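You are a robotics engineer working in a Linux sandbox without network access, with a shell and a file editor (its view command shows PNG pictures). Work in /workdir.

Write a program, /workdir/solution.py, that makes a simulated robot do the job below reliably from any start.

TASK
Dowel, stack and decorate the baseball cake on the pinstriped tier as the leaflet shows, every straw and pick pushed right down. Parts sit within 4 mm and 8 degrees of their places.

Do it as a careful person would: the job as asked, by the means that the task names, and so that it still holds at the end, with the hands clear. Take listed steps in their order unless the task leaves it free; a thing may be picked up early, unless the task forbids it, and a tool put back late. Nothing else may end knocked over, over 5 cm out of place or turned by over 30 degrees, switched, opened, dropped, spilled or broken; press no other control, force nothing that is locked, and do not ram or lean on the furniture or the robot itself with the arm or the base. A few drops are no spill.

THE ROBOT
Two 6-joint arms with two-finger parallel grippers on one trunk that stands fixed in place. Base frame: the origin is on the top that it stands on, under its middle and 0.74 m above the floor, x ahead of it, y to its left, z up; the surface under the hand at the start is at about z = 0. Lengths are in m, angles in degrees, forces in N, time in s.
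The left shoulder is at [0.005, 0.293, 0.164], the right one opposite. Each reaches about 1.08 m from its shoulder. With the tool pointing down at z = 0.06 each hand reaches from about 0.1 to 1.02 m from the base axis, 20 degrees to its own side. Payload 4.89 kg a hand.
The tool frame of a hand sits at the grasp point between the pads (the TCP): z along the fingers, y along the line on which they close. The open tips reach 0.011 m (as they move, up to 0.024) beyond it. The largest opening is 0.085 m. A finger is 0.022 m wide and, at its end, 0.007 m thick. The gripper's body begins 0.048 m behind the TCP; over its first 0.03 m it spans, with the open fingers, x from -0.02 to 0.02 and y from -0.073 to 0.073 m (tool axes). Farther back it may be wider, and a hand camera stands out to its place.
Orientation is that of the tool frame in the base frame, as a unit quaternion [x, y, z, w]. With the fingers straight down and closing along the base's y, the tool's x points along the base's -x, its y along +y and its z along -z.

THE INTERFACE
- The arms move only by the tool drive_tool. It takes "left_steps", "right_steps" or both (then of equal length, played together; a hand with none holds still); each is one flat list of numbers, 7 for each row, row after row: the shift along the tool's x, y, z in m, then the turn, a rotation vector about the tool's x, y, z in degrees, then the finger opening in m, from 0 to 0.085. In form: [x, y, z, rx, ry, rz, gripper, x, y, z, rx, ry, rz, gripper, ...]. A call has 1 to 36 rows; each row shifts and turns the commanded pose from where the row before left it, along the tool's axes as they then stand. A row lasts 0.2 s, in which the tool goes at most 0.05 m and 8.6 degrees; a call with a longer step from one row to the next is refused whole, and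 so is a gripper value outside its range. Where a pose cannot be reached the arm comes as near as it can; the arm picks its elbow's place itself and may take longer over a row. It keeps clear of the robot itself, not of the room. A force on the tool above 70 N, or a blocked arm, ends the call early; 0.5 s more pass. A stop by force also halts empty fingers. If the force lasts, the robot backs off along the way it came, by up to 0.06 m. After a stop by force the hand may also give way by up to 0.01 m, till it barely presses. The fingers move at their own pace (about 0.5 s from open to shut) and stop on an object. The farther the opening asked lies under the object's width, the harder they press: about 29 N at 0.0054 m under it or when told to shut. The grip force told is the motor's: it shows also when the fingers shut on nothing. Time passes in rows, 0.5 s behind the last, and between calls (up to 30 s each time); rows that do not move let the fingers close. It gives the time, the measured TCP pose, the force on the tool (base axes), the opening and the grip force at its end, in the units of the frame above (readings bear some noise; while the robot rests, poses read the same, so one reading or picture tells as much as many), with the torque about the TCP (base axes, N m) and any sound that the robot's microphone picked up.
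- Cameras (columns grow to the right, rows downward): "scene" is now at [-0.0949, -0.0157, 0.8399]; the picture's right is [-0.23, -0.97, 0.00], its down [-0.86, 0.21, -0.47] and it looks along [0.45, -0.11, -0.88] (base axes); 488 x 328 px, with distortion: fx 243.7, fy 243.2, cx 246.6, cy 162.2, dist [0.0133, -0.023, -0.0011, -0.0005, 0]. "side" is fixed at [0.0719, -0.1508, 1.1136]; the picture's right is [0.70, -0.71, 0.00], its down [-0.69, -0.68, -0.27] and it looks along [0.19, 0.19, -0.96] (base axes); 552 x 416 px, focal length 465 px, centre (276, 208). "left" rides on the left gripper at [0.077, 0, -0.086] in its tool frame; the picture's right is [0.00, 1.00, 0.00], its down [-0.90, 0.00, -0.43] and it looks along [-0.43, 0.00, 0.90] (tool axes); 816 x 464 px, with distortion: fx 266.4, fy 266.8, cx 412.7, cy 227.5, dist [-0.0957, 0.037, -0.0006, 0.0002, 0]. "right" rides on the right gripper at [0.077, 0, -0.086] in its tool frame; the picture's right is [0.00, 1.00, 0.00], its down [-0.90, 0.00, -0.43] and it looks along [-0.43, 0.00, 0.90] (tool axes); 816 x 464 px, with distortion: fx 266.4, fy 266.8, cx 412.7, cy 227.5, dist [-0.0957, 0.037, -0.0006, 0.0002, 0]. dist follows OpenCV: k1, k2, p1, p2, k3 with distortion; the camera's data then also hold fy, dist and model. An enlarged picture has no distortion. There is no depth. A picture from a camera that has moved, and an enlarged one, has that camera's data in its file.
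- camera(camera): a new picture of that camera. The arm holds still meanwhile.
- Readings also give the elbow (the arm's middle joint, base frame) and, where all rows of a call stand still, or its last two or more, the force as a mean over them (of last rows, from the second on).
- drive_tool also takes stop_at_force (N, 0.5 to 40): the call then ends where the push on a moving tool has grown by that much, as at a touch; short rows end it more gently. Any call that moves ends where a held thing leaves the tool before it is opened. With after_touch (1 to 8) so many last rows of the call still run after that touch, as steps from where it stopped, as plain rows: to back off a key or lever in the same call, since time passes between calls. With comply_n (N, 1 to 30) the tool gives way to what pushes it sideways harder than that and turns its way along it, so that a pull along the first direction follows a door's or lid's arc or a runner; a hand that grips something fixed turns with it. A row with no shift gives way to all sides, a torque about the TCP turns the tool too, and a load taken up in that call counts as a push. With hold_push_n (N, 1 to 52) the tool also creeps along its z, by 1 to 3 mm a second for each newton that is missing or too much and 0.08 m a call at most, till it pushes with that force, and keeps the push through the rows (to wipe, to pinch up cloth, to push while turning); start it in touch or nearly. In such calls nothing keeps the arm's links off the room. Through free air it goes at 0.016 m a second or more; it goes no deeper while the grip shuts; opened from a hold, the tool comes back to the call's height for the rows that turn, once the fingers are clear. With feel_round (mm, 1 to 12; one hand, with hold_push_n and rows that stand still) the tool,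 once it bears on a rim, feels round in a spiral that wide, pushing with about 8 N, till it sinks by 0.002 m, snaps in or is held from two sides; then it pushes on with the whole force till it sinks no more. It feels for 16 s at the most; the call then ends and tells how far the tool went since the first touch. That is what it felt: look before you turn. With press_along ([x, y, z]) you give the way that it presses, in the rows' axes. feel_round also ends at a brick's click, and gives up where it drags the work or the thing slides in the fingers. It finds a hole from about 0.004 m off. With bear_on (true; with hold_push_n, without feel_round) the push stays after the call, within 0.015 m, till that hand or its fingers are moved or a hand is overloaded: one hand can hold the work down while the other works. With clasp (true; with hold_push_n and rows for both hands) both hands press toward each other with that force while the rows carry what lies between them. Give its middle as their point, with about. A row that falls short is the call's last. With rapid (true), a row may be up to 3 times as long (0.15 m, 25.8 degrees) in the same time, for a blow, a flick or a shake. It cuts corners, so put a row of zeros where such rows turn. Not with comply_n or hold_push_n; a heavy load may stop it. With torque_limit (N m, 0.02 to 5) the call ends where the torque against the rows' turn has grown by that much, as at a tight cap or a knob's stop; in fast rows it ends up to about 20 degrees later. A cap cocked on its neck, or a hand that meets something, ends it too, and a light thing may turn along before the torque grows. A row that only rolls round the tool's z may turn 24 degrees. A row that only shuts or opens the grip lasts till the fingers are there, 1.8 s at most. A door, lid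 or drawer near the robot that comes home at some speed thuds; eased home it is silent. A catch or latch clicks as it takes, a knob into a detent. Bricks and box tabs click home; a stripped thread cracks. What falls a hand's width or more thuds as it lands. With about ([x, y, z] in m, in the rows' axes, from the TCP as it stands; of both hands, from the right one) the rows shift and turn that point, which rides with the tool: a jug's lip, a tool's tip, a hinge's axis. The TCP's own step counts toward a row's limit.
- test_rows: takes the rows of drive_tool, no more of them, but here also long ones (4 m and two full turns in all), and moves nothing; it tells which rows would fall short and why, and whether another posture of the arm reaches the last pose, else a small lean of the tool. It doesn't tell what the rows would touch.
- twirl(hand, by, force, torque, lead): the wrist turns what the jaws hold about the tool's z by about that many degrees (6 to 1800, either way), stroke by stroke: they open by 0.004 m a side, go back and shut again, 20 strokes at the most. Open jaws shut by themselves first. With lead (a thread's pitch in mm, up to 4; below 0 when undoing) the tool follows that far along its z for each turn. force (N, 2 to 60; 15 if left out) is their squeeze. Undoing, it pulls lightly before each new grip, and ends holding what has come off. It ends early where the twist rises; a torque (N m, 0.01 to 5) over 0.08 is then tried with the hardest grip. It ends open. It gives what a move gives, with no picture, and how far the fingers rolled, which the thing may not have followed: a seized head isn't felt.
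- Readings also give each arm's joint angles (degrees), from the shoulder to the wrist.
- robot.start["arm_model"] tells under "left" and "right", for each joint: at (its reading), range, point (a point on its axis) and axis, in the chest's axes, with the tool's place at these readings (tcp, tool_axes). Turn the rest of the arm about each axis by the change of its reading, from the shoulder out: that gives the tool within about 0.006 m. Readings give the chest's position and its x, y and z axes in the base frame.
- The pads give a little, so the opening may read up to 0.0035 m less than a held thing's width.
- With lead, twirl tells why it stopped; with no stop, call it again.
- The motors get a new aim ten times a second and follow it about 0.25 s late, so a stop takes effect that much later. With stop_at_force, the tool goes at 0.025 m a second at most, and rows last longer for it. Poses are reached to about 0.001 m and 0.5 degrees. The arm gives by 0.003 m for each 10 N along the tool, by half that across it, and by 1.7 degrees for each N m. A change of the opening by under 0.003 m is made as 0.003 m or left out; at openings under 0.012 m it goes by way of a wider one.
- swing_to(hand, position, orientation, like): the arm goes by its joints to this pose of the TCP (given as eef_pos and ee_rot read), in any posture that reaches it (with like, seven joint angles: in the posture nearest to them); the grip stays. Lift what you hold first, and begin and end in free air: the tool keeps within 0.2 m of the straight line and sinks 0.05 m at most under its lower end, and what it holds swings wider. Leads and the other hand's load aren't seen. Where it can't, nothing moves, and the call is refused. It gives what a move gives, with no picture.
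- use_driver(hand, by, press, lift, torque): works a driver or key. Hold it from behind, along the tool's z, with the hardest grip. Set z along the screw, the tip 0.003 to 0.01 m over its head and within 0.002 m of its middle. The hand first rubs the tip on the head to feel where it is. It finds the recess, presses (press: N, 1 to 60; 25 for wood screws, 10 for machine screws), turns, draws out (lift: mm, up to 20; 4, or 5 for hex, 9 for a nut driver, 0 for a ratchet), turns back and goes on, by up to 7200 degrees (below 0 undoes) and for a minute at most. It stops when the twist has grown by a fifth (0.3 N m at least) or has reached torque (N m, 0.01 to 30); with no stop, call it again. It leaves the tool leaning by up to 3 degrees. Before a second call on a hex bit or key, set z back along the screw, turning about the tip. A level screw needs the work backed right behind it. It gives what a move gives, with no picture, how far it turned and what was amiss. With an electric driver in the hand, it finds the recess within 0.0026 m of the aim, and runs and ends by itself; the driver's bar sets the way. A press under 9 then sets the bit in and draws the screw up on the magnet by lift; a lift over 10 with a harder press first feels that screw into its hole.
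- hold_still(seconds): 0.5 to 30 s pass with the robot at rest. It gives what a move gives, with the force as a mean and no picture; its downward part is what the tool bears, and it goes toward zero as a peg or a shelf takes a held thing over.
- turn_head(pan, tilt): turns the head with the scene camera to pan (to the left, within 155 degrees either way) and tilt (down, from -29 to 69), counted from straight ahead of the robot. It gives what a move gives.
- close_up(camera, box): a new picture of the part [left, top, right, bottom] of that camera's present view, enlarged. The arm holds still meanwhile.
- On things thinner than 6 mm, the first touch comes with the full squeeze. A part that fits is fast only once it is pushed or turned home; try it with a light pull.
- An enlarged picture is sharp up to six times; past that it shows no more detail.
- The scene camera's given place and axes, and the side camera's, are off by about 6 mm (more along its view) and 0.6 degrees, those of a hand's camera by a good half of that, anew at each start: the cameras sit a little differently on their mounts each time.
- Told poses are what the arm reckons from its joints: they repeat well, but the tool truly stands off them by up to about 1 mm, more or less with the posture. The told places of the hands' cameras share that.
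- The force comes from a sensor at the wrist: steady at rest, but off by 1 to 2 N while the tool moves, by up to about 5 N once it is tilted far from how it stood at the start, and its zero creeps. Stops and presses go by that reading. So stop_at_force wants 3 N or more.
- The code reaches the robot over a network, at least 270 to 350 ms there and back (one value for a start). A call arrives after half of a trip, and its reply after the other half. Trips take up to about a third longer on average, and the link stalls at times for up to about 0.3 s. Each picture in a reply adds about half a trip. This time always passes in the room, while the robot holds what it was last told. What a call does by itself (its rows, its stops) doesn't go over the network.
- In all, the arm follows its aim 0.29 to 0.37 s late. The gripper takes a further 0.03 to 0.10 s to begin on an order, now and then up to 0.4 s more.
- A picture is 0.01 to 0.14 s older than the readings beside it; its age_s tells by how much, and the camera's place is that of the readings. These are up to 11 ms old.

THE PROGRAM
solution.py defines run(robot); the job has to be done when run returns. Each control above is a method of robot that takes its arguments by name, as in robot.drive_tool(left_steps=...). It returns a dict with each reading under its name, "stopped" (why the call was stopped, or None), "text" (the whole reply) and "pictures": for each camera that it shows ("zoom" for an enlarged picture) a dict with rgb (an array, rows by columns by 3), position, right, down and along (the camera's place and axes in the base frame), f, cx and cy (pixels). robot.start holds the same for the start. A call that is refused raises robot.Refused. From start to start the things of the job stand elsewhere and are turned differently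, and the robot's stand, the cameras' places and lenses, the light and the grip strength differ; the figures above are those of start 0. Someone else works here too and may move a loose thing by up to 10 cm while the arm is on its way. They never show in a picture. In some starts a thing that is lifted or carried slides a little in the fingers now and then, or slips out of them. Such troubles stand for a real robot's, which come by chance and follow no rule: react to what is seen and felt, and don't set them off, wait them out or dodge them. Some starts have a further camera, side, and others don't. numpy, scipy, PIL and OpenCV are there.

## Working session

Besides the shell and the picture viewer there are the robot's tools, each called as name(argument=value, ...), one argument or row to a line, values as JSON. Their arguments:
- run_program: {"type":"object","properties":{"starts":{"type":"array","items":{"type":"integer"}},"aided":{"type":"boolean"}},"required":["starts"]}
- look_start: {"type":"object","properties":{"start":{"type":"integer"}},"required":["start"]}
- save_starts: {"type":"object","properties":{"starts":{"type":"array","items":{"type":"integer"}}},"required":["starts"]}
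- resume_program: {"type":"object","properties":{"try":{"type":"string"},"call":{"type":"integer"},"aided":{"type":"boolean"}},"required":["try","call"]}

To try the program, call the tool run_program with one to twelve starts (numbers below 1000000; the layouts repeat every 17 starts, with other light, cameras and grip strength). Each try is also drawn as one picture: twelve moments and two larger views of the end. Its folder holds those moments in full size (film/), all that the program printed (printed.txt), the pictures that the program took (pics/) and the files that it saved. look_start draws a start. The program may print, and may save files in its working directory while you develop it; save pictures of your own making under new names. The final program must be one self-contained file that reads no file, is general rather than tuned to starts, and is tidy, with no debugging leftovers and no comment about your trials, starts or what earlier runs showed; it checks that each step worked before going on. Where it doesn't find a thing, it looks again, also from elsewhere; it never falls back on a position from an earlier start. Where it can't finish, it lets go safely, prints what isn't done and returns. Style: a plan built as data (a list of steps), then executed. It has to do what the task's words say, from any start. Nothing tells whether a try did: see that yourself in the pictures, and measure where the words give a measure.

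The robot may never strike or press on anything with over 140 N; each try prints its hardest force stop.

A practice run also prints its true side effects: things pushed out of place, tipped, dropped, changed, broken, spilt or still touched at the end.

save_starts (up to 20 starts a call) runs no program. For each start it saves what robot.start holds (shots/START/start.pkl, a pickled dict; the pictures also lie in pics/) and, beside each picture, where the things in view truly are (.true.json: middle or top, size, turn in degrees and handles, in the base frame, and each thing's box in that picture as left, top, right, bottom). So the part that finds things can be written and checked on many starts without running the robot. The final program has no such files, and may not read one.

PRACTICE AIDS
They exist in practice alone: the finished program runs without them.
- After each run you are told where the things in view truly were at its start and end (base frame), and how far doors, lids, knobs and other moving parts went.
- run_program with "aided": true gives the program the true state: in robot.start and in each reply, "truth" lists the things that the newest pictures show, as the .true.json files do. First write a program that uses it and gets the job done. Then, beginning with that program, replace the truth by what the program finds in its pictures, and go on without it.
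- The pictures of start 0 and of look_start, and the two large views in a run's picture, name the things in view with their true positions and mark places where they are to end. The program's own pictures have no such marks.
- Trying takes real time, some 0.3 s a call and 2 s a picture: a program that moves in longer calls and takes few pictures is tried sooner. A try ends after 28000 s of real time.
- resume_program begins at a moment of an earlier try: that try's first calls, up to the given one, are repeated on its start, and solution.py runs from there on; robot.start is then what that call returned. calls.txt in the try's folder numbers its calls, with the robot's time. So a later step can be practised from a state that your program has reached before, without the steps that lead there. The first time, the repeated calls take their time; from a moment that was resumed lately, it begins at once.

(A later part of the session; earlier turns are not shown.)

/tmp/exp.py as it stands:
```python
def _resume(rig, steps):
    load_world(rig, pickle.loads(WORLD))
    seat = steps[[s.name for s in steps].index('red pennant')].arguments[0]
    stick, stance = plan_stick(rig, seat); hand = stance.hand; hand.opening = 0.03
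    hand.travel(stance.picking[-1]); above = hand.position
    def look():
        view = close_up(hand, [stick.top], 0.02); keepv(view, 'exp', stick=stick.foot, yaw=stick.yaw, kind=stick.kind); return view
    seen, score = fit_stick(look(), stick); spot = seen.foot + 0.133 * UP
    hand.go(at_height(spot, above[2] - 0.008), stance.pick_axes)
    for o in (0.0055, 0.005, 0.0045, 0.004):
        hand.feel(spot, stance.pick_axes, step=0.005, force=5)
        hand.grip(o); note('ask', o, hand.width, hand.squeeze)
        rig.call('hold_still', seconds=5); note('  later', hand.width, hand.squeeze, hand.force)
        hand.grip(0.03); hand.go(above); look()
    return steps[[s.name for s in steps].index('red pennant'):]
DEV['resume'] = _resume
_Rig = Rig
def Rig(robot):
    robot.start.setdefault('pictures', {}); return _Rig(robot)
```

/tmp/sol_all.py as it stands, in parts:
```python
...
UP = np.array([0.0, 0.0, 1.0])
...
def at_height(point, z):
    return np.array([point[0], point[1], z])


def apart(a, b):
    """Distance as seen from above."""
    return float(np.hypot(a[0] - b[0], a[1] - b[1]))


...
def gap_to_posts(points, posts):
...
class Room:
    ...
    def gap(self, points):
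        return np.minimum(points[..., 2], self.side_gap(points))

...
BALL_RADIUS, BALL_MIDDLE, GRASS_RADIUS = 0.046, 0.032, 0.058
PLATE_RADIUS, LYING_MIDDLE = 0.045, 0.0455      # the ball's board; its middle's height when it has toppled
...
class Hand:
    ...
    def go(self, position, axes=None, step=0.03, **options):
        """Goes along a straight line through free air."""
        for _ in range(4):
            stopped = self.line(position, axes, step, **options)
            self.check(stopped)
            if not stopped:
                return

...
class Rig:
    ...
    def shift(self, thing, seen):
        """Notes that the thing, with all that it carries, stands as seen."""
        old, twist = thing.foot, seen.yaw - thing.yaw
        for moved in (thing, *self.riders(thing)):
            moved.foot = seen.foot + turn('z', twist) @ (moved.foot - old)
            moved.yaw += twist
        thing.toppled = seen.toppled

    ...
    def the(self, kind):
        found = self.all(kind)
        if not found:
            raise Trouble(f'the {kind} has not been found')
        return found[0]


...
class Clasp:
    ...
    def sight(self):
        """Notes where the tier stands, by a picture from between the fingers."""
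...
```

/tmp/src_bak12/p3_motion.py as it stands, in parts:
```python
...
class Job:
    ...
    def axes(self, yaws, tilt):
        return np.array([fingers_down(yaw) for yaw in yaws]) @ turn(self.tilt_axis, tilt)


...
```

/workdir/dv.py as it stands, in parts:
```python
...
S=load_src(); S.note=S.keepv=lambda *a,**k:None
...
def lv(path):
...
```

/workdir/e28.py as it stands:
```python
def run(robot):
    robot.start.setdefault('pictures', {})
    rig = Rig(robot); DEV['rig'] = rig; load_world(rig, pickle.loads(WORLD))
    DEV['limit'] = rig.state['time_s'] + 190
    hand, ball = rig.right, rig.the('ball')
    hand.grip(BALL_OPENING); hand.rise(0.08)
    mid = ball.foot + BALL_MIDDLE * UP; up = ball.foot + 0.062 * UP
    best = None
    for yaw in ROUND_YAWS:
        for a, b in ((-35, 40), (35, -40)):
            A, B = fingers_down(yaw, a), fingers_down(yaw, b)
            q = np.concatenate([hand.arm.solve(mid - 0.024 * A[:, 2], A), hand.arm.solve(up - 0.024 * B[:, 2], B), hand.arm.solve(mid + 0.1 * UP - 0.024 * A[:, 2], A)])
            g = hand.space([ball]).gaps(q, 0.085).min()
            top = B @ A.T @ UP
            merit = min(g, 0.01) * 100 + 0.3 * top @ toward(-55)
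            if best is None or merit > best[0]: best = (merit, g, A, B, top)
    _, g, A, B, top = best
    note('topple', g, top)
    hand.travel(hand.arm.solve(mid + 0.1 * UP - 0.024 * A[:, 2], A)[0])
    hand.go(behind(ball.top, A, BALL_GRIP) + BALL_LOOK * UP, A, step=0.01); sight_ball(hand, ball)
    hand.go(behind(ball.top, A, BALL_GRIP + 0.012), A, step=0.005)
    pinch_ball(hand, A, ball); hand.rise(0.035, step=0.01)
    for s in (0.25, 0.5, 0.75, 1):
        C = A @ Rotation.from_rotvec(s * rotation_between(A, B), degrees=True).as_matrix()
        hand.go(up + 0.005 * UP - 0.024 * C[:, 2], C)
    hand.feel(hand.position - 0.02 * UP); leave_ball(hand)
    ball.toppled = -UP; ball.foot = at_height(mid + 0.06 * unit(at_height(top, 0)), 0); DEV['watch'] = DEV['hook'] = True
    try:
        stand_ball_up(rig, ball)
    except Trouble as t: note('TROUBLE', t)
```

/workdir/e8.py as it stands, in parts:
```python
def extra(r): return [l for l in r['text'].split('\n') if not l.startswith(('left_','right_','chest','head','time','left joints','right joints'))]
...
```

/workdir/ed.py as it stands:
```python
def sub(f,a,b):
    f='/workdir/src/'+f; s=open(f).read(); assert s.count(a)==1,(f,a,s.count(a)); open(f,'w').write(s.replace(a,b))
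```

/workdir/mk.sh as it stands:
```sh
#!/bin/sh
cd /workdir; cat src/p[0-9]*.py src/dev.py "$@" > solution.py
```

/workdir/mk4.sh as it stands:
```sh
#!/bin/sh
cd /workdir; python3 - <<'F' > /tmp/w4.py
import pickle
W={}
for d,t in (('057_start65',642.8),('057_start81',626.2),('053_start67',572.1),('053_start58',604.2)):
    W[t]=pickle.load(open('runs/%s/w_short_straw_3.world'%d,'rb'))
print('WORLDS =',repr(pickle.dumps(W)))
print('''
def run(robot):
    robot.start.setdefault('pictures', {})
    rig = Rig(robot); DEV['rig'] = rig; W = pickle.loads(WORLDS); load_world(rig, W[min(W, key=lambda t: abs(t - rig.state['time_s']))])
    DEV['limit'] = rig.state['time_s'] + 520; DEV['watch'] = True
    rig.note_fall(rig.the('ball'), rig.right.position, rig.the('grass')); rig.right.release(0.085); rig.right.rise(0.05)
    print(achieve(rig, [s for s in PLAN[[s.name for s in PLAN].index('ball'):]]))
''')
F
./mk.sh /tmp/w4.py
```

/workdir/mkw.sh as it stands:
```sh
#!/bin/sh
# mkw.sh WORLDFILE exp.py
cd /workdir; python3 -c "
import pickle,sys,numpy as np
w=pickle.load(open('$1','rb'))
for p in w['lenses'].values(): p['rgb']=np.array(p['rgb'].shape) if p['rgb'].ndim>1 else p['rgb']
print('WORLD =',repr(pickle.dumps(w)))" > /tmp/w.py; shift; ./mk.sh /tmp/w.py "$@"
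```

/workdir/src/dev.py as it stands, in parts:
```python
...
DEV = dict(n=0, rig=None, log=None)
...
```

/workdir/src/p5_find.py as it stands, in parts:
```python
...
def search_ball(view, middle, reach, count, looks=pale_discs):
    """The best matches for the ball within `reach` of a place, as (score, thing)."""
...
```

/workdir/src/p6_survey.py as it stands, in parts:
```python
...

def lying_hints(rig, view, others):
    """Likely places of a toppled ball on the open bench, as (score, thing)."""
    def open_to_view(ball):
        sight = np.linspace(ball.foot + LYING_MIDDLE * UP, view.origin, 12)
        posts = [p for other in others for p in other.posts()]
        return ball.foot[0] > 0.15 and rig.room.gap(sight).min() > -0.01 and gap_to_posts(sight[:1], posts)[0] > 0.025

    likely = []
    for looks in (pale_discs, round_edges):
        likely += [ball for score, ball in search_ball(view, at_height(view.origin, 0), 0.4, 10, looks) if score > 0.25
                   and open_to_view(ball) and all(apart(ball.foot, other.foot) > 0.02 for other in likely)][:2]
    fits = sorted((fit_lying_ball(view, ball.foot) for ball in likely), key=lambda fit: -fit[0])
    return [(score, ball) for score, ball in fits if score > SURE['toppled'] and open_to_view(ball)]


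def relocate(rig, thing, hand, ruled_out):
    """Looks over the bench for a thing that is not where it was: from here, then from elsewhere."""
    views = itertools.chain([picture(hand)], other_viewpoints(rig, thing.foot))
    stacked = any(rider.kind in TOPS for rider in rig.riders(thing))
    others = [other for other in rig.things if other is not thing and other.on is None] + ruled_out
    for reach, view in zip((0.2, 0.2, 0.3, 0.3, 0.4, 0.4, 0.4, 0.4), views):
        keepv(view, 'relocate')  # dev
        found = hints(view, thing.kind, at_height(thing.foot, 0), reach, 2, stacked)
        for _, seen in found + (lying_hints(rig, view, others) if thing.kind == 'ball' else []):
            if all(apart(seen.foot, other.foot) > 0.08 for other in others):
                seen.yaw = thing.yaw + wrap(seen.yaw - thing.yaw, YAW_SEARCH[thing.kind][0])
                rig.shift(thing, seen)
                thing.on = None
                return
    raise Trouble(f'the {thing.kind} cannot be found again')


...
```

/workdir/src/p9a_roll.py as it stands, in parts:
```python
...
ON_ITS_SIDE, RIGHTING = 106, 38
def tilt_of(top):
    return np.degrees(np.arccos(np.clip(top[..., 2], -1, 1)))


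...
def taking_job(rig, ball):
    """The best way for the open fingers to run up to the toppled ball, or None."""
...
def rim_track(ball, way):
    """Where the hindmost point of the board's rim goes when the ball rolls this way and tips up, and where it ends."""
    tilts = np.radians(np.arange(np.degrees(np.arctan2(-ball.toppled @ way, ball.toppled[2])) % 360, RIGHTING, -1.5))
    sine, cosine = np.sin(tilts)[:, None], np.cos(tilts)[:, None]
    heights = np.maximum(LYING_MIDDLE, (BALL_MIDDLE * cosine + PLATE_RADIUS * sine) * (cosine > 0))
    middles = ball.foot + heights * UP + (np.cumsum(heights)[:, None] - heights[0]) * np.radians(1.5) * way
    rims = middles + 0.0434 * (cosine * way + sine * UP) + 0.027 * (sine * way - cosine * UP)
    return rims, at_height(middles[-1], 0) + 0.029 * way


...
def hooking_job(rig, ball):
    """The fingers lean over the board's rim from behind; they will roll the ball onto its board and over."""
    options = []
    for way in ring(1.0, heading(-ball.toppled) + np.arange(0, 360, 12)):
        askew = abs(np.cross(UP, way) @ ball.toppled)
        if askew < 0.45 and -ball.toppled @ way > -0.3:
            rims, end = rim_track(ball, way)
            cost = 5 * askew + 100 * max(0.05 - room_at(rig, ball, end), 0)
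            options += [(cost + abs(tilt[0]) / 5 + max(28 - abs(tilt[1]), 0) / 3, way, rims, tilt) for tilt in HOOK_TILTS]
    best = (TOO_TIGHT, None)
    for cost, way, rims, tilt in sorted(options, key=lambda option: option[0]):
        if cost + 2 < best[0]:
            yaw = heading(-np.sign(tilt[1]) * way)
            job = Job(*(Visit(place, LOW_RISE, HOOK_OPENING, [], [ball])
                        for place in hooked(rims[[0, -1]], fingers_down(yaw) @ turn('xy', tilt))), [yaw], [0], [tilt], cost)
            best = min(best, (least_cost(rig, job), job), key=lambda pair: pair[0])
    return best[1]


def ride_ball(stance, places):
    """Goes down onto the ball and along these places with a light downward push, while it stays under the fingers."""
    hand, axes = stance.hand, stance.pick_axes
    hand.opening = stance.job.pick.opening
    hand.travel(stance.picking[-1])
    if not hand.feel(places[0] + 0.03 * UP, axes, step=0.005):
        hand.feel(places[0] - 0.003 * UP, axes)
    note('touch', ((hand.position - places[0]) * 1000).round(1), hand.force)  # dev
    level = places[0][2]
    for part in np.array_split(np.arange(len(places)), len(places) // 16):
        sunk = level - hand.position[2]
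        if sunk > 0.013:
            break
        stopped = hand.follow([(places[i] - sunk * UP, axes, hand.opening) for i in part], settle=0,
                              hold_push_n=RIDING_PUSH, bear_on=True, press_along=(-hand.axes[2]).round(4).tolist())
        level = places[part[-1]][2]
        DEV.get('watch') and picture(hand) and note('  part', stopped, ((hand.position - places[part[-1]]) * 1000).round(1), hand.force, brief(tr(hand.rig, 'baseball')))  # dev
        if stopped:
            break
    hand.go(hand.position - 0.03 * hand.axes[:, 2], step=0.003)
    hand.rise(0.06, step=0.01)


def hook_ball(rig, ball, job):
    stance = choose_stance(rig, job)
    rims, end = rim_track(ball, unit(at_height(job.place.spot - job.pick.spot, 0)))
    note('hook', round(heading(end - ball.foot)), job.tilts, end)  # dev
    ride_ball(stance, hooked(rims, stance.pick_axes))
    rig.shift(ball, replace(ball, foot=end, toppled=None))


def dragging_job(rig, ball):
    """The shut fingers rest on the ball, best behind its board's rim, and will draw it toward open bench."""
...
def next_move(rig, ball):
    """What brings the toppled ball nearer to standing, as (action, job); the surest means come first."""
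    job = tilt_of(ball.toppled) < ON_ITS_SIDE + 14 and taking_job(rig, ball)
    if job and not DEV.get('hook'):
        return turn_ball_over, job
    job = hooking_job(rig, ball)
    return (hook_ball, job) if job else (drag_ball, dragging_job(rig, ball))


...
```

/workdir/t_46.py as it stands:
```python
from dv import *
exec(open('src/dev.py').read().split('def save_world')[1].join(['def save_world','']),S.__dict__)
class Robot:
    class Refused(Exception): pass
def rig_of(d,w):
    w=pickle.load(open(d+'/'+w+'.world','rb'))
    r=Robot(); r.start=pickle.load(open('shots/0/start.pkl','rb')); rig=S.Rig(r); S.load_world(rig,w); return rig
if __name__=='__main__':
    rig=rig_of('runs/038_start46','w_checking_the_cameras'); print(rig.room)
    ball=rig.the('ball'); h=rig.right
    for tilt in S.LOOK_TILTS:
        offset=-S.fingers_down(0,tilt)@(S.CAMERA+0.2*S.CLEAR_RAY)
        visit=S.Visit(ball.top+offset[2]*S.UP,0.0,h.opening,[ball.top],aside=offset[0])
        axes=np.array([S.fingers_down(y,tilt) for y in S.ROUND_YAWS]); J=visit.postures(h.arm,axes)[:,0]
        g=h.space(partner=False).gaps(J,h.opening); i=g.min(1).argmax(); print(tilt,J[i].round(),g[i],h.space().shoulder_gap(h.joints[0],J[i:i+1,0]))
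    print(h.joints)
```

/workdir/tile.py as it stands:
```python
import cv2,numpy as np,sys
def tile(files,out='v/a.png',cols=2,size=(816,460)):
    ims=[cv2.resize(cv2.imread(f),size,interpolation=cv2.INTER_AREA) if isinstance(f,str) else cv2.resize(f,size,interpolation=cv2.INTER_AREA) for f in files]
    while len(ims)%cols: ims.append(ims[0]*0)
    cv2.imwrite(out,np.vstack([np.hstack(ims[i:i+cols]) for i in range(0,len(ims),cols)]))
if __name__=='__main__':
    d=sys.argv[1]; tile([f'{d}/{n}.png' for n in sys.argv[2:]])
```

```bash
cd /workdir; cat > t_ly.py <<'E'
from dv import *
from t_46 import rig_of
import time,sys
for d,w in (('073_start58','053_start58'),('070_start65','057_start65'),('062_start58','053_start58'),('064_start58','053_start58')):
    rig=rig_of('runs/'+w,'w_short_straw_3'); ball=rig.the('ball')
    others=[o for o in rig.things if o is not ball and o.on is None]
    for f in sorted(glob.glob('runs/%s/*relocate.pkl'%d)):
        v=lv(f); t=time.time()
        tr=v.extra['truth'] or []; tr=tr['things'] if isinstance(tr,dict) else tr
        b=[x for x in tr if 'baseball' in x['name']]
        r=S.search_ball(v,S.at_height(v.origin,0),0.4,3,S.round_edges)
        h=S.lying_hints(rig,v,others)
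        print(f[5:],b and (b[0]['centre'],b[0]['tilt']),'\n   round',[(round(s,2),x.foot[:2].round(3).tolist()) for s,x in r],'\n   hints',[(round(s,2),x.foot[:2].round(3).tolist()) for s,x in h],round(time.time()-t,1),flush=True)
E
python3 t_ly.py
```

```text
073_start58/005_relocate.pkl ([0.454, -0.557, 0.04], 154) 
   round [(0.51, [0.759, -0.44]), (0.42, [0.425, -0.277]), (0.4, [0.899, -0.557])] 
   hints [] 9.5
073_start58/006_relocate.pkl ([0.454, -0.557, 0.04], 154) 
   round [(0.59, [0.521, -0.244]), (0.49, [0.461, -0.56]), (0.47, [0.421, -0.252])] 
   hints [(np.float64(0.52), [0.457, -0.559]), (np.float64(0.42), [0.469, -0.134]), (np.float64(0.35), [0.549, -0.23])] 8.9
073_start58/008_relocate.pkl ([0.454, -0.557, 0.04], 154) 
   round [(0.58, [0.504, 0.094]), (0.45, [0.476, 0.02]), (0.45, [0.872, 0.11])] 
   hints [(np.float64(0.35), [0.506, 0.093])] 11.1
073_start58/009_relocate.pkl ([0.454, -0.557, 0.04], 154) 
   round [(0.51, [0.542, 0.189]), (0.46, [0.301, 0.307]), (0.46, [0.242, 0.083])] 
   hints [] 7.9
073_start58/010_relocate.pkl ([0.454, -0.557, 0.04], 154) 
   round [(0.42, [0.589, -0.047]), (0.42, [0.517, 0.019]), (0.41, [0.321, -0.02])] 
   hints [(np.float64(0.57), [0.519, 0.016]), (np.float64(0.56), [0.519, 0.016]), (np.float64(0.49), [0.516, 0.014]), (np.float64(0.28), [0.383, 0.051])] 11.3
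073_start58/012_relocate.pkl ([0.454, -0.557, 0.04], 154) 
   round [(0.47, [0.39, -0.176]), (0.47, [0.806, 0.191]), (0.45, [0.735, -0.241])] 
   hints [] 3.2
073_start58/013_relocate.pkl ([0.454, -0.557, 0.04], 154) 
   round [(0.53, [0.395, 0.186]), (0.5, [0.28, 0.078]), (0.46, [0.301, 0.188])] 
   hints [(np.float64(0.32), [0.341, 0.126])] 7.3
073_start58/015_relocate.pkl ([0.454, -0.557, 0.04], 154) 
   round [(0.51, [0.322, -0.158]), (0.5, [0.493, -0.007]), (0.5, [0.675, 0.065])] 
   hints [(np.float64(0.32), [0.362, -0.033])] 11.1
070_start65/002_relocate.pkl ([0.659, -0.585, 0.039], 167) 
   round [(0.46, [-0.019, 0.009]), (0.44, [0.104, -0.404]), (0.43, [0.245, 0.053])] 
   hints [] 4.5
070_start65/003_relocate.pkl ([0.659, -0.585, 0.039], 167) 
   round [(0.43, [0.412, -0.115]), (0.4, [0.096, -0.397]), (0.4, [0.446, -0.396])] 
   hints [(np.float64(0.28), [0.444, -0.395])] 6.8
070_start65/004_relocate.pkl ([0.659, -0.585, 0.039], 167) 
   round [(0.45, [0.335, -0.175]), (0.41, [0.531, -0.429]), (0.4, [0.157, -0.212])] 
   hints [] 7.6
070_start65/005_relocate.pkl ([0.659, -0.585, 0.039], 167) 
   round [(0.45, [0.666, -0.589]), (0.43, [-0.11, -0.443]), (0.42, [-0.01, -0.369])] 
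   hints [(np.float64(0.47), [0.655, -0.579])] 6.1
070_start65/013_relocate.pkl ([0.663, -0.59, 0.039], 168) 
   round [(0.46, [0.445, -0.386]), (0.45, [0.533, -0.312]), (0.44, [0.377, -0.426])] 
   hints [] 11.1
070_start65/028_relocate.pkl ([0.519, -0.555, 0.041], 127) 
   round [(0.67, [0.776, -0.405]), (0.43, [0.432, -0.181]), (0.42, [0.676, -0.421])] 
   hints [(np.float64(0.57), [0.513, -0.555])] 10.0
062_start58/004_relocate.pkl ([0.566, -0.535, 0.04], 154) 
   round [(0.51, [0.421, -0.248]), (0.46, [0.441, -0.767]), (0.45, [0.278, -0.479])] 
   hints [(np.float64(0.52), [0.568, -0.537])] 10.8
062_start58/007_relocate.pkl ([0.568, -0.52, 0.039], 167) 
   round [(0.54, [0.418, -0.26]), (0.52, [0.362, -0.304]), (0.46, [0.288, -0.398])] 
   hints [(np.float64(0.58), [0.57, -0.519])] 8.3
062_start58/011_relocate.pkl ([0.584, -0.532, 0.04], 154) 
   round [(0.5, [0.41, -0.266]), (0.43, [0.338, -0.693]), (0.38, [0.142, -0.194])] 
   hints [(np.float64(0.52), [0.588, -0.533])] 9.9
064_start58/007_relocate.pkl ([0.573, -0.499, 0.04], 154) 
   round [(0.5, [0.378, -0.115]), (0.43, [0.37, -0.497]), (0.43, [0.12, -0.433])] 
   hints [(np.float64(0.39), [0.574, -0.493])] 10.3
```

```bash
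cd /workdir; ls runs/073_start58/pics | head -30; python3 - <<'E'
import glob,cv2
from tile import tile
fs=[f for f in sorted(glob.glob('runs/073_start58/pics/*_right.png'))]
print(fs)
ims=[cv2.imread(f)[100:464,150:670] for f in fs[:6]]
tile(ims,cols=3,size=(520,364))
E
grep -n "touch\|part\|hook" runs/072_start58/log.txt
```

```text
281_zoom.json
281_zoom.png
300_zoom.json
300_zoom.png
303_zoom.json
303_zoom.png
308_right.json
308_right.png
310_right.json
310_right.png
313_right.json
313_right.png
317_zoom.json
317_zoom.png
318_right.json
318_right.png
320_right.json
320_right.png
322_zoom.json
322_zoom.png
323_right.json
323_right.png
327_right.json
327_right.png
329_right.json
329_right.png
331_zoom.json
331_zoom.png
332_left.json
332_left.png
['runs/073_start58/pics/308_right.png', 'runs/073_start58/pics/310_right.png', 'runs/073_start58/pics/313_right.png', 'runs/073_start58/pics/318_right.png', 'runs/073_start58/pics/320_right.png', 'runs/073_start58/pics/323_right.png', 'runs/073_start58/pics/327_right.png', 'runs/073_start58/pics/329_right.png', 'runs/073_start58/pics/335_right.png']
10: 657 hook 78 [(0, 28)] [ 0.4825 -0.421   0.    ]
11: 682 touch [0.2 0.1 1.4] [-0.3  0.3  1.2]
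12: 686   part None [ 0.3  0.2 -6.3] [ 0.2 -0.1  2.1] base[0.456, -0.531, 0.041] y-41.0 t130 z[-0.024, 0.105]
13: 691   part None [ 0.2  1.3 -4.6] [-0.3  0.4  4.2] base[0.462, -0.512, 0.042] y-41.0 t105 z[-0.018, 0.103]
14: 696   part None [-0.1 -1.3 -1.9] [-1.1 -0.1  1.2] base[0.468, -0.499, 0.045] y-37.0 t86 z[-0.012, 0.103]
15: 701   part None [ 0.4  0.8 -0. ] [-0.6 -0.1  2.8] base[0.473, -0.477, 0.056] y-30.0 t64 z[-0.016, 0.129]
16: 706   part None [0.  0.4 6.3] [-0.2  0.4  2.1] base[0.483, -0.453, 0.057] y-18.0 t39 z[-0.014, 0.128]
```

View /workdir/v/a.png

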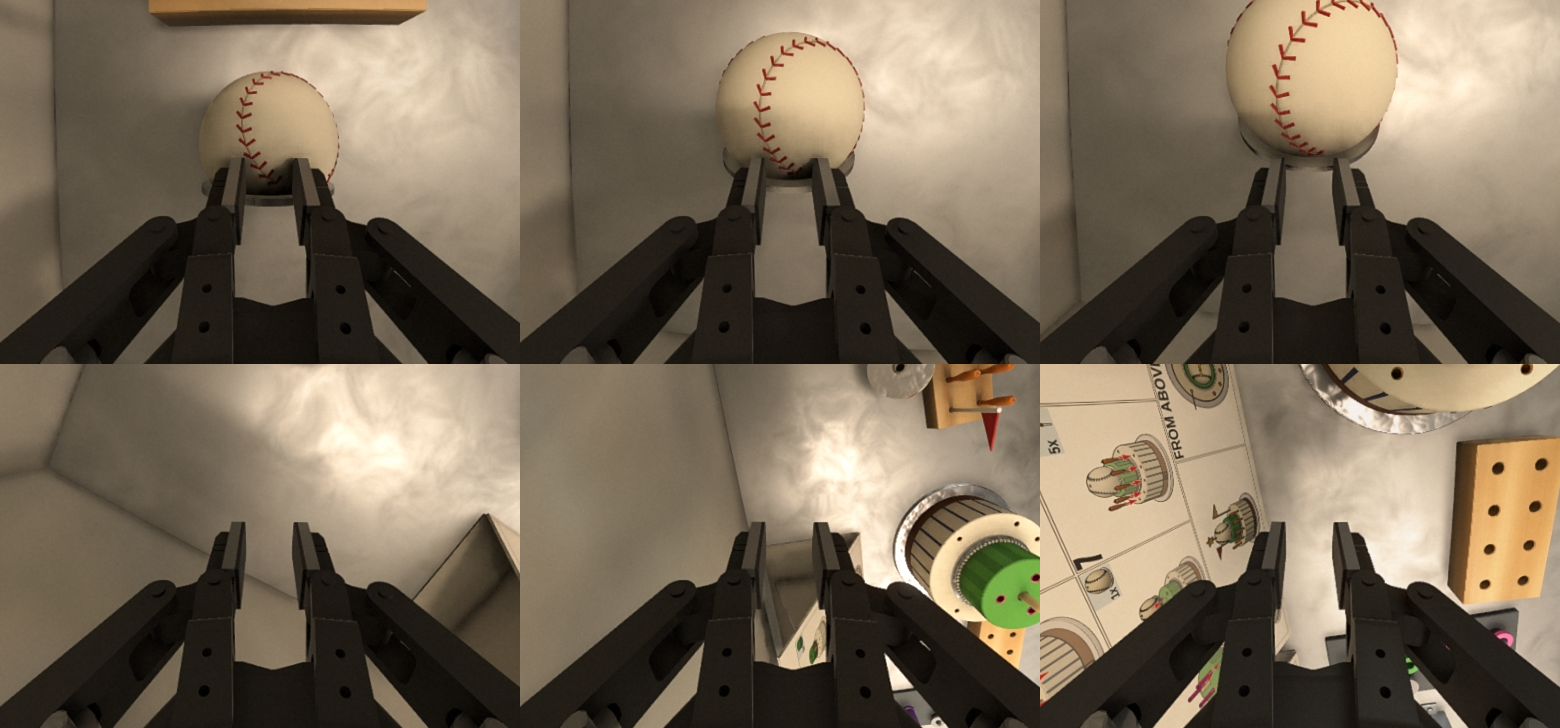

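```bash
cd /workdir; grep -v "measure\|lying" runs/070_start65/log.txt | cut -c1-170; cat t_roll.py
```

```text
 646 == ball
 678 stacked [ 291.7872 -452.2661] 178.07859418654942 pins[0.365, -0.132, 0.054] y-88.0 t0 z[0.0, 0.107] base[0.659, -0.585, 0.039] y-16.0 t167 z[-0.011, 0.089]
 678 TROUBLE the ball does not sit right
 678 == ball
 696 ball [ 0.6553 -0.5828  0.    ] (171, -171) base[0.659, -0.585, 0.039] y-16.0 t167 z[-0.011, 0.089]
 696 stance right 3.4 40
 696 drag 105 0.018 0.058 [ 0.2198 -0.604  -0.766 ]
 716 touch [-0.  -0.5  6.6] [ 0.4 -0.6  0.1]
 720   part None [-7.2 24.   3.9] [ 0.4 -0.4  3.2] base[0.657, -0.574, 0.039] y-12.0 t157 z[-0.023, 0.1]
 725   part None [-13.9  48.8  -4.2] [ 0.3 -0.1  0.7] base[0.659, -0.576, 0.039] y-14.0 t162 z[-0.018, 0.097]
 730   part None [-21.   73.7 -18.1] [ 0.1 -0.8  0.1] base[0.662, -0.569, 0.039] y-10.0 t154 z[-0.024, 0.103]
 744 ball [ 0.6605 -0.565   0.    ] (155, 112) base[0.662, -0.57, 0.04] y-10.0 t154 z[-0.024, 0.103]
 744 stance right 4.8 40
 744 drag 120 0.043 0.058 [ 0.3214 -0.5567 -0.766 ]
 762 touch [ 0.8 -1.2 10.1] [ 1.6 -0.4 -0.3]
 766   part None [-11.3  20.6   5.2] [ 2.7 -1.3  5.1] base[0.655, -0.553, 0.04] y-4.0 t134 z[-0.034, 0.114]
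 770   part None [-24.4  43.3  11.6] [ 2.5 -0.6  4.9] base[0.649, -0.542, 0.041] y5.0 t115 z[-0.035, 0.117]
 775   part None [-37.6  65.7  15.7] [ 2.2 -0.7  4.6] base[0.643, -0.531, 0.043] y15.0 t98 z[-0.027, 0.114]
 780   part None [-50.1  87.1  15.7] [1.5 0.  3.1] base[0.64, -0.523, 0.045] y24.0 t87 z[-0.022, 0.113]
 807 ball [ 0.661  -0.5894  0.    ] (168, -116) base[0.663, -0.59, 0.039] y-19.0 t168 z[-0.012, 0.09]
 807 stance right 3.4 40
 807 drag 105 0.018 0.058 [ 0.2198 -0.604  -0.766 ]
 826 touch [ 1.  -1.2  5.1] [ 0.4 -0.5  0.4]
 830   part None [-6.4 23.1  4.1] [ 1.  -1.1  3.9] base[0.66, -0.578, 0.038] y-16.0 t165 z[-0.015, 0.091]
 835   part None [-13.4  48.3   1.8] [ 0.9 -0.3  2.3] base[0.657, -0.566, 0.04] y-11.0 t148 z[-0.028, 0.108]
 839   part None [-21.   72.2 -10. ] [ 0.6 -0.5 -0.1] base[0.66, -0.558, 0.04] y-5.0 t141 z[-0.031, 0.111]
 849 ball [ 0.6582 -0.5536  0.    ] (142, 113) base[0.66, -0.558, 0.04] y-5.0 t141 z[-0.031, 0.111]
 849 stance right 3.4 40
 849 drag 135 0.036 0.058 [ 0.3214 -0.5567 -0.766 ]
 867 touch [ 0.7  0.2 10.5] [ 1.3 -0.4  0.5]
 871   part None [-20.6  21.7  14. ] [ 2.4 -0.9  5.5] base[0.651, -0.548, 0.04] y1.0 t122 z[-0.036, 0.117]
 876   part None [-42.9  44.1  16.8] [ 1.2 -0.7  3.5] base[0.641, -0.538, 0.043] y15.0 t103 z[-0.03, 0.117]
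 880   part None [-64.6  66.6  13.4] [ 1.5 -0.3  0.1] base[0.629, -0.532, 0.046] y30.0 t89 z[-0.02, 0.112]
 890 ball [ 0.6258 -0.5256  0.    ] (86, 118) base[0.629, -0.532, 0.046] y30.0 t89 z[-0.02, 0.112]
 890 stance right 6.5 16
 890 turn [(0, 16)] [ 0.57   -0.48    0.0455] -18 [ 0.1378 -0.2387 -0.9613] [ 0.0061 -0.0344 -0.9994]
 918 pinch [  1.   -0.1 -23.2] 0.0815 12.9
 918   pinched base[0.63, -0.533, 0.046] y28.0 t90 z[-0.019, 0.111]
 927 TROUBLE the ball has slipped out
 927 == ball
 941 ball [ 0.6261 -0.5254  0.    ] (101, 115) base[0.629, -0.533, 0.045] y10.0 t100 z[-0.026, 0.115]
 941 roll [ 0.6382 -0.5152  0.    ] 40 0.016
 941 stance right 11.0 26
 958 rolled [ 0.0001 -0.001   0.0001] [-0.5 -0.6  0.2]
 958   pushed base[0.646, -0.525, 0.045] y7.0 t100 z[-0.026, 0.116]
 968 ball [ 0.6431 -0.5189  0.    ] (102, 111) base[0.644, -0.525, 0.045] y7.0 t100 z[-0.026, 0.115]
 968 roll [ 0.6591 -0.5072  0.    ] 36 0.02
 968 stance right 5.4 26
 986 rolled [ 0.0003 -0.0007 -0.0009] [ 0.5 -0.9  0.6]
 986   pushed base[0.664, -0.514, 0.045] y4.0 t100 z[-0.026, 0.117]
 996 ball [ 0.6591 -0.508   0.    ] (104, 107) base[0.66, -0.515, 0.045] y3.0 t100 z[-0.026, 0.115]
 996 stance right 2.0 20
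 996 drag 165 0.018 0.058 [ 0.262  -0.2198 -0.9397]
1015 touch [-0.7 -0.8 15.1] [1.3 0.1 0.6]
1020   part None [-24.9   6.2  12.7] [1.5 0.8 2.3] base[0.654, -0.514, 0.045] y7.0 t96 z[-0.022, 0.111]
1025   part None [-48.7  12.2  10. ] [0.8 0.6 2.4] base[0.642, -0.511, 0.046] y30.0 t87 z[-0.013, 0.104]
1030   part None [-72.3  18.8   2.5] [0.5 0.6 0.5] base[0.64, -0.514, 0.046] y14.0 t90 z[-0.01, 0.102]
1046 ball [ 0.6354 -0.5036  0.    ] (98, 105) base[0.639, -0.513, 0.046] y21.0 t89 z[-0.01, 0.101]
1046 stance right 8.6 8
1046 turn [(0, 8)] [ 0.57   -0.48    0.0455] -6 [ 0.0242 -0.1371 -0.9903] [ 0.0061 -0.0344 -0.9994]
1075 pinch [  0.3   0.  -20.8] 0.0811 12.1
1075   pinched base[0.638, -0.513, 0.046] y20.0 t89 z[-0.01, 0.101]
1081   lifted 13.0 base[0.638, -0.509, 0.11] y19.0 t89 z[0.054, 0.165]
1084   swung 13.0 base[0.573, -0.49, 0.128] y-12.0 t95 z[0.07, 0.185]
1104 ball [ 0.5772 -0.5051  0.    ] (129, 108) base[0.579, -0.511, 0.041] y-56.0 t128 z[-0.026, 0.109]
1104 roll [ 0.5462 -0.4893  0.    ] 153 0.035
1104 stance right 9.4 26
1124 rolled [ 0.0003  0.0001 -0.0004] [-0.6 -1.1 -0.5]
1124   pushed base[0.521, -0.535, 0.041] y-91.0 t127 z[-0.032, 0.114]
1148 ball [ 0.5138 -0.5538  0.    ] (128, -176) base[0.519, -0.555, 0.041] y-91.0 t127 z[-0.026, 0.108]
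1148 roll [ 0.4871 -0.5485  0.    ] 169 0.027
1148 stance right 4.4 26
from t_46 import *
import time,sys; S.DEV={}
CASES=(('053_start58',(0.431,-0.683),140),('057_start81',(0.396,-0.17),155),('057_start65',(0.659,-0.585),167),('053_start67',(0.616,-0.124),143),('053_start58',(0.55,-0.52),154))
for d,pos,tilt0 in CASES:
  print(d,pos)
  for tilt in (tilt0,106):
   print('  ',tilt,end=': ')
   for hd in range(0,360,60):
    rig=rig_of('runs/'+d,'w_short_straw_3'); b=rig.the('ball'); b.foot=np.array([*pos,0]); b.toppled=-np.sin(np.radians(tilt))*S.toward(hd)+np.cos(np.radians(tilt))*S.UP
    rig.room.right_wall = min(rig.room.right_wall, max(b.foot[1] - 0.043, rig.room.right_wall - 0.012))
    t0=time.time()
    try:
        a,aim=S.next_move(rig,b)
        print(hd,'H%d%s c%.0f'%(S.heading(aim.place.spot-aim.pick.spot),aim.tilts[0],S.least_cost(rig,aim)) if a is S.hook_ball else 'D%d/%d c%.0f'%(S.heading(aim.place.spot-b.foot),1000*S.apart(aim.pick.spot,b.foot),S.least_cost(rig,aim)) if a is S.drag_ball else 'T%s c%.0f'%(aim.tilts[0],S.least_cost(rig,aim)),end='')
    except S.Trouble as t: print(hd,'--',end='')
    print(' %.0fs | '%(time.time()-t0),end='',flush=True)
   print()
```

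```bash
cd /workdir; cp src/p9a_roll.py p9a_old3.py; cat > /tmp/e.py <<'E'
from ed import sub
sub('p9a_roll.py','''    """Where the hindmost point of the board's rim goes when the ball rolls this way and tips up, and where it ends."""
    tilts = np.radians(np.arange(np.degrees(np.arctan2(-ball.toppled @ way, ball.toppled[2])) % 360, RIGHTING, -1.5))
    sine, cosine = np.sin(tilts)[:, None], np.cos(tilts)[:, None]
    heights = np.maximum(LYING_MIDDLE, (BALL_MIDDLE * cosine + PLATE_RADIUS * sine) * (cosine > 0))
    middles = ball.foot + heights * UP + (np.cumsum(heights)[:, None] - heights[0]) * np.radians(1.5) * way
    rims = middles + 0.0434 * (cosine * way + sine * UP) + 0.027 * (sine * way - cosine * UP)
    return rims, at_height(middles[-1], 0) + 0.029 * way
''','''    """Where the hindmost point of the board's rim goes when the ball rolls this way onto its side, and where it ends."""
    first = np.arctan2(-ball.toppled @ way, ball.toppled[2]) % (2 * np.pi)
    tilts = np.linspace(first, np.radians(ON_ITS_SIDE - 3), 48)[:, None]
    sine, cosine, feet = np.sin(tilts), np.cos(tilts), ball.foot + LYING_MIDDLE * (first - tilts) * way
    rims = feet + LYING_MIDDLE * UP + 0.0434 * (cosine * way + sine * UP) + 0.027 * (sine * way - cosine * UP)
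    return rims, feet[-1]
''')
sub('p9a_roll.py','''they will roll the ball onto its board and over."""''','''they will roll the ball onto its side."""''')
sub('p9a_roll.py','''    rig.shift(ball, replace(ball, foot=end, toppled=None))
''','''    ball.foot = end
''')
sub('p9a_roll.py','''    job = tilt_of(ball.toppled) < ON_ITS_SIDE + 14 and taking_job(rig, ball)
    if job and not DEV.get('hook'):
        return turn_ball_over, job
    job = hooking_job(rig, ball)
    return (hook_ball, job) if job else (drag_ball, dragging_job(rig, ball))
''','''    on_its_side = tilt_of(ball.toppled) < ON_ITS_SIDE + 14
    action, job = (turn_ball_over, taking_job(rig, ball)) if on_its_side else (hook_ball, hooking_job(rig, ball))
    return (action, job) if job else (drag_ball, dragging_job(rig, ball))
''')
sub('p9a_roll.py','''    hand.go(hand.position - 0.03 * hand.axes[:, 2], step=0.003)
''','''    hand.go(hand.position - 0.012 * hand.axes[:, 2], step=0.001)
    hand.go(hand.position - 0.018 * hand.axes[:, 2], step=0.006)
''')
sub('p6_survey.py','''def lying_hints(rig, view, others):
    """Likely places of a toppled ball on the open bench, as (score, thing)."""''','''def lying_hints(rig, view, others, middle, reach):
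    """Likely places of a toppled ball on the open bench within `reach` of a place, as (score, thing)."""''')
sub('p6_survey.py','''        return ball.foot[0] > 0.15 and rig.room.gap(sight).min() > -0.01 and gap_to_posts(sight[:1], posts)[0] > 0.025
''','''        return (ball.foot[0] > 0.15 and apart(ball.foot, middle) < reach
                and rig.room.gap(sight).min() > -0.01 and gap_to_posts(sight[:1], posts)[0] > 0.025)
''')
sub('p6_survey.py','''        for _, seen in found + (lying_hints(rig, view, others) if thing.kind == 'ball' else []):
''','''        if thing.kind == 'ball':
            found += lying_hints(rig, view, others, thing.foot, 2 * reach)
        for _, seen in found:
''')
E
python3 /tmp/e.py; sed -i "s/ = DEV\['hook'\] = True/ = True/; s/+ 190/+ 330/" e28.py; grep -n "len(places)" src/p9a_roll.py; timeout 500 python3 t_roll.py
```

```text
150:    for part in np.array_split(np.arange(len(places)), len(places) // 16):
053_start58 (0.431, -0.683)
   140: 0 D30/18 c5 2s | 60 D30/18 c5 1s | 120 D30/18 c5 1s | 180 D30/18 c5 0s | 240 D30/18 c5 0s | 300 D30/18 c5 1s | 
   106: 0 D30/18 c5 1s | 60 D30/18 c5 1s | 120 D30/18 c5 1s | 180 D30/18 c5 1s | 240 D30/18 c5 1s | 300 D30/18 c5 1s | 
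057_start81 (0.396, -0.17)
   155: 0 H47(0, 28) c8 2s | 60 H47(0, 28) c6 0s | 120 H60(0, 28) c8 1s | 180 H-108(0, 28) c7 0s | 240 H-96(0, 28) c6 1s | 300 H-84(0, -28) c5 0s | 
   106: 0 T(0, 0) c5 1s | 60 T(0, 32) c4 1s | 120 T(0, 16) c1 0s | 180 T(0, 16) c1 0s | 240 T(0, 32) c9 1s | 300 T(0, 16) c4 1s | 
057_start65 (0.659, -0.585)
   167: 0 D105/18 c4 3s | 60 D105/18 c4 3s | 120 D105/18 c4 3s | 180 D105/18 c4 2s | 240 D105/18 c4 2s | 300 D105/18 c4 2s | 
   106: 0 D105/18 c4 1s | 60 D105/18 c4 1s | 120 D105/18 c4 1s | 180 D105/18 c4 1s | 240 D105/18 c4 1s | 300 T(0, -32) c3 0s | 
053_start67 (0.616, -0.124)
   143: 0 D-105/5 c15 5s | 60 D-105/5 c15 3s | 120 D-105/5 c15 2s | 180 D-105/5 c15 3s | 240 D-105/5 c15 5s | 300 D-105/5 c15 6s | 
   106: 0 D-105/5 c15 3s | 60 T(0, 42) c5 0s | 120 T(0, 42) c5 0s | 180 D-105/5 c15 3s | 240 D-105/5 c15 3s | 300 D-105/5 c15 2s | 
053_start58 (0.55, -0.52)
   154: 0 H48(0, 28) c4 1s | 60 H59(0, 28) c3 0s | 120 H119(0, -28) c2 0s | 180 H180(0, -28) c2 0s | 240 H-144(0, 28) c4 0s | 300 H72(0, 28) c4 1s | 
   106: 0 T(0, -16) c1 0s | 60 T(0, 16) c2 0s | 120 T(0, 16) c5 0s | 180 T(0, 16) c1 0s | 240 T(0, 16) c2 0s | 300 T(0, -16) c1 0s | 
```

```bash
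cd /workdir; ./mkw.sh runs/053_start58/w_short_straw_3.world e28.py; python3 -m py_compile solution.py
```

```text
(no output)
```

resume_program(
  try="053_start58",
  call=232,
  aided=true,
)

```text
start 58: the program ran to its end; ended at 711 s after 46 calls; force stops 0; side effects: none; picture: runs/074_start58/film.png
truly, at the start (base frame, m): pinstriped tier middle [0.352, -0.223, 0.054], turned -90.0 degrees; grass tier middle [0.442, 0.009, 0.031], turned -87.0 degrees; baseball tier middle [0.517, -0.555, 0.039], turned -144.0 degrees; long dowel straw middle [0.238, -0.054, 0.067], turned 86.0 degrees; long dowel straw middle [0.291, 0.034, 0.067], turned 86.0 degrees; long dowel straw middle [0.288, -0.011, 0.067], turned 86.0 degrees; long dowel straw middle [0.284, -0.057, 0.067], turned 86.0 degrees; short dowel straw middle [0.249, 0.084, 0.049], turned 86.0 degrees; short dowel straw middle [0.245, 0.038, 0.049], turned 86.0 degrees; short dowel straw middle [0.242, -0.008, 0.049], turned 86.0 degrees; centre rod middle [0.295, 0.08, 0.099], turned 86.0 degrees; bat candle middle [0.331, -0.486, 0.063], turned 95.0 degrees; bat candle middle [0.335, -0.532, 0.063], turned 95.0 degrees; bat candle middle [0.339, -0.578, 0.063], turned 95.0 degrees; bat candle middle [0.343, -0.624, 0.063], turned 95.0 degrees; bat candle middle [0.381, -0.528, 0.063], turned 95.0 degrees
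truly, at the end (base frame, m): pinstriped tier middle [0.352, -0.223, 0.054], turned -90.0 degrees; grass tier middle [0.352, -0.222, 0.138], turned -91.0 degrees; baseball tier middle [0.599, -0.551, 0.039], turned -117.0 degrees; short dowel straw middle [0.383, -0.223, 0.14], turned 123.0 degrees; centre rod middle [0.351, -0.223, 0.106], turned 66.0 degrees; bat candle middle [0.331, -0.486, 0.063], turned 95.0 degrees; bat candle middle [0.335, -0.532, 0.063], turned 95.0 degrees; bat candle middle [0.339, -0.578, 0.063], turned 95.0 degrees; bat candle middle [0.343, -0.624, 0.063], turned 95.0 degrees; bat candle middle [0.381, -0.528, 0.063], turned 95.0 degrees; pennant middle [0.375, -0.454, 0.072], turned 95.0 degrees; pennant middle [0.392, -0.648, 0.072], turned -85.0 degrees; star topper middle [0.385, -0.574, 0.061], turned -85.0 degrees; topper holder middle [0.36, -0.553, 0.02], turned -85.0 degrees
```

```bash
cd /workdir; cut -c1-170 runs/074_start58/log.txt
```

```text
 594 topple 0.012289869427680969 [-0.9513 -0.1677  0.2588]
 604 ball [-0.9  0.6  0. ]
 622 pinch [ -0.9   0.1 -25.3] 0.08 13.9
 649 measure ball 0.31 [ 10. -14.]
 649 lying 0.25 0.36 [ 0.5034 -0.5478  0.0455] [-0.9497 -0.0459 -0.3097]
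 654 measure ball 0.23 [-24. -16.]
 654 lying 0.33 0.4 [ 0.5011 -0.55    0.0455] [-0.9733  0.0234 -0.2282]
 654 ball [ 0.5011 -0.55    0.    ] (103, -1) base[0.494, -0.551, 0.045] y-76.0 t100 z[-0.026, 0.115]
 654 stance right 1.4 16
 654 turn [(0, 16)] [ 0.57   -0.56    0.0455] -72 [ 0.2756  0.     -0.9613] [-0.4145 -0.718  -0.5592]
 682 pinch [  0.9  -0.3 -25.1] 0.0812 18.1
 682   pinched base[0.486, -0.55, 0.044] y-65.0 t109 z[-0.031, 0.118]
 688   lifted 16.9 base[0.478, -0.549, 0.101] y-65.0 t109 z[0.027, 0.176]
 693   swung 17.7 base[0.566, -0.567, 0.139] y-80.0 t38 z[0.068, 0.21]
 710 measure ball 0.97 [18. -8.]
 710 ball [ 0.5998 -0.5519  0.    ] False base[0.599, -0.551, 0.039] y-117.0 t0 z[0.0, 0.078]
```

```bash
cd /workdir; sed -i 's/+ 520/+ 640/' mk4.sh; ./mk4.sh; python3 -m py_compile solution.py
```

```text
(no output)
```

resume_program(
  try="057_start65",
  call=236,
  aided=true,
)

```text
start 65: the program ran to its end; ended at 650 s after 4 calls; force stops 0; side effects: none; picture: runs/075_start65/film.png
truly, at the start (base frame, m): pinstriped tier middle [0.365, -0.132, 0.054], turned -88.0 degrees; grass tier middle [0.433, 0.105, 0.031], turned -91.0 degrees; baseball tier middle [0.535, -0.433, 0.039], turned -11.0 degrees; long dowel straw middle [0.217, 0.068, 0.067], turned 84.0 degrees; long dowel straw middle [0.272, 0.155, 0.067], turned 84.0 degrees; long dowel straw middle [0.267, 0.109, 0.067], turned 84.0 degrees; long dowel straw middle [0.263, 0.063, 0.067], turned 84.0 degrees; short dowel straw middle [0.231, 0.205, 0.049], turned 84.0 degrees; short dowel straw middle [0.226, 0.159, 0.049], turned 84.0 degrees; short dowel straw middle [0.222, 0.113, 0.049], turned 84.0 degrees; centre rod middle [0.276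, 0.201, 0.099], turned 84.0 degrees; bat candle middle [0.222, -0.362, 0.063], turned 80.0 degrees; bat candle middle [0.214, -0.407, 0.063], turned 80.0 degrees; bat candle middle [0.206, -0.453, 0.063], turned 80.0 degrees; bat candle middle [0.198, -0.498, 0.063], turned 80.0 degrees; bat candle middle [0.26, -0.415, 0.063], turned 80.0 degrees
truly, at the end (base frame, m): pinstriped tier middle [0.365, -0.132, 0.054], turned -88.0 degrees; grass tier middle [0.365, -0.132, 0.138], turned -88.0 degrees; baseball tier middle [0.364, -0.132, 0.208], turned -88.0 degrees; short dowel straw middle [0.396, -0.131, 0.14], turned 125.0 degrees; short dowel straw middle [0.349, -0.106, 0.14], turned 97.0 degrees; short dowel straw middle [0.351, -0.16, 0.14], turned 71.0 degrees; centre rod middle [0.365, -0.131, 0.106], turned 52.0 degrees; bat candle middle [0.222, -0.362, 0.063], turned 80.0 degrees; bat candle middle [0.214, -0.407, 0.063], turned 80.0 degrees; bat candle middle [0.206, -0.453, 0.063], turned 80.0 degrees; bat candle middle [0.198, -0.498, 0.063], turned 80.0 degrees; bat candle middle [0.26, -0.415, 0.063], turned 80.0 degrees; pennant middle [0.272, -0.342, 0.072], turned 80.0 degrees; pennant middle [0.239, -0.533, 0.072], turned -100.0 degrees; star topper middle [0.252, -0.461, 0.061], turned -100.0 degrees; topper holder middle [0.233, -0.434, 0.02], turned -100.0 degrees
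True
```

```bash
cd /workdir; grep -v "measure\|lying" runs/075_start65/log.txt | cut -c1-170
```

```text
 647 == ball
 650 stacked [-1.1063 -0.6295] 0.07859418654948058 pins[0.365, -0.132, 0.054] y-88.0 t0 z[0.0, 0.107] base[0.364, -0.132, 0.208] y-88.0 t0 z[0.169, 0.247]
```

```bash
cd /workdir; sed -i 's/((-35, 40), (35, -40))/((-35, 34), (35, -34))/' e28.py; ./mkw.sh runs/053_start58/w_short_straw_3.world e28.py; python3 -m py_compile solution.py
```

```text
(no output)
```

resume_program(
  try="053_start58",
  call=232,
  aided=true,
)

```text
start 58: the program ran to its end; ended at 759 s after 60 calls; force stops 0; side effects: none; picture: runs/076_start58/film.png
truly, at the start (base frame, m): pinstriped tier middle [0.352, -0.223, 0.054], turned -90.0 degrees; grass tier middle [0.442, 0.009, 0.031], turned -87.0 degrees; baseball tier middle [0.517, -0.555, 0.039], turned -144.0 degrees; long dowel straw middle [0.238, -0.054, 0.067], turned 86.0 degrees; long dowel straw middle [0.291, 0.034, 0.067], turned 86.0 degrees; long dowel straw middle [0.288, -0.011, 0.067], turned 86.0 degrees; long dowel straw middle [0.284, -0.057, 0.067], turned 86.0 degrees; short dowel straw middle [0.249, 0.084, 0.049], turned 86.0 degrees; short dowel straw middle [0.245, 0.038, 0.049], turned 86.0 degrees; short dowel straw middle [0.242, -0.008, 0.049], turned 86.0 degrees; centre rod middle [0.295, 0.08, 0.099], turned 86.0 degrees; bat candle middle [0.331, -0.486, 0.063], turned 95.0 degrees; bat candle middle [0.335, -0.532, 0.063], turned 95.0 degrees; bat candle middle [0.339, -0.578, 0.063], turned 95.0 degrees; bat candle middle [0.343, -0.624, 0.063], turned 95.0 degrees; bat candle middle [0.381, -0.528, 0.063], turned 95.0 degrees
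truly, at the end (base frame, m): pinstriped tier middle [0.352, -0.223, 0.054], turned -90.0 degrees; grass tier middle [0.352, -0.222, 0.138], turned -91.0 degrees; baseball tier middle [0.583, -0.538, 0.039], turned -70.0 degrees; short dowel straw middle [0.383, -0.223, 0.14], turned 123.0 degrees; centre rod middle [0.351, -0.223, 0.106], turned 66.0 degrees; bat candle middle [0.331, -0.486, 0.063], turned 95.0 degrees; bat candle middle [0.335, -0.532, 0.063], turned 95.0 degrees; bat candle middle [0.339, -0.578, 0.063], turned 95.0 degrees; bat candle middle [0.381, -0.528, 0.063], turned 95.0 degrees; pennant middle [0.374, -0.454, 0.072], turned 95.0 degrees; pennant middle [0.391, -0.648, 0.072], turned -85.0 degrees; star topper middle [0.385, -0.574, 0.061], turned -85.0 degrees; topper holder middle [0.36, -0.553, 0.02], turned -85.0 degrees; cake leaflet middle [0.632, -0.07, 0.133], turned -90.0 degrees
```

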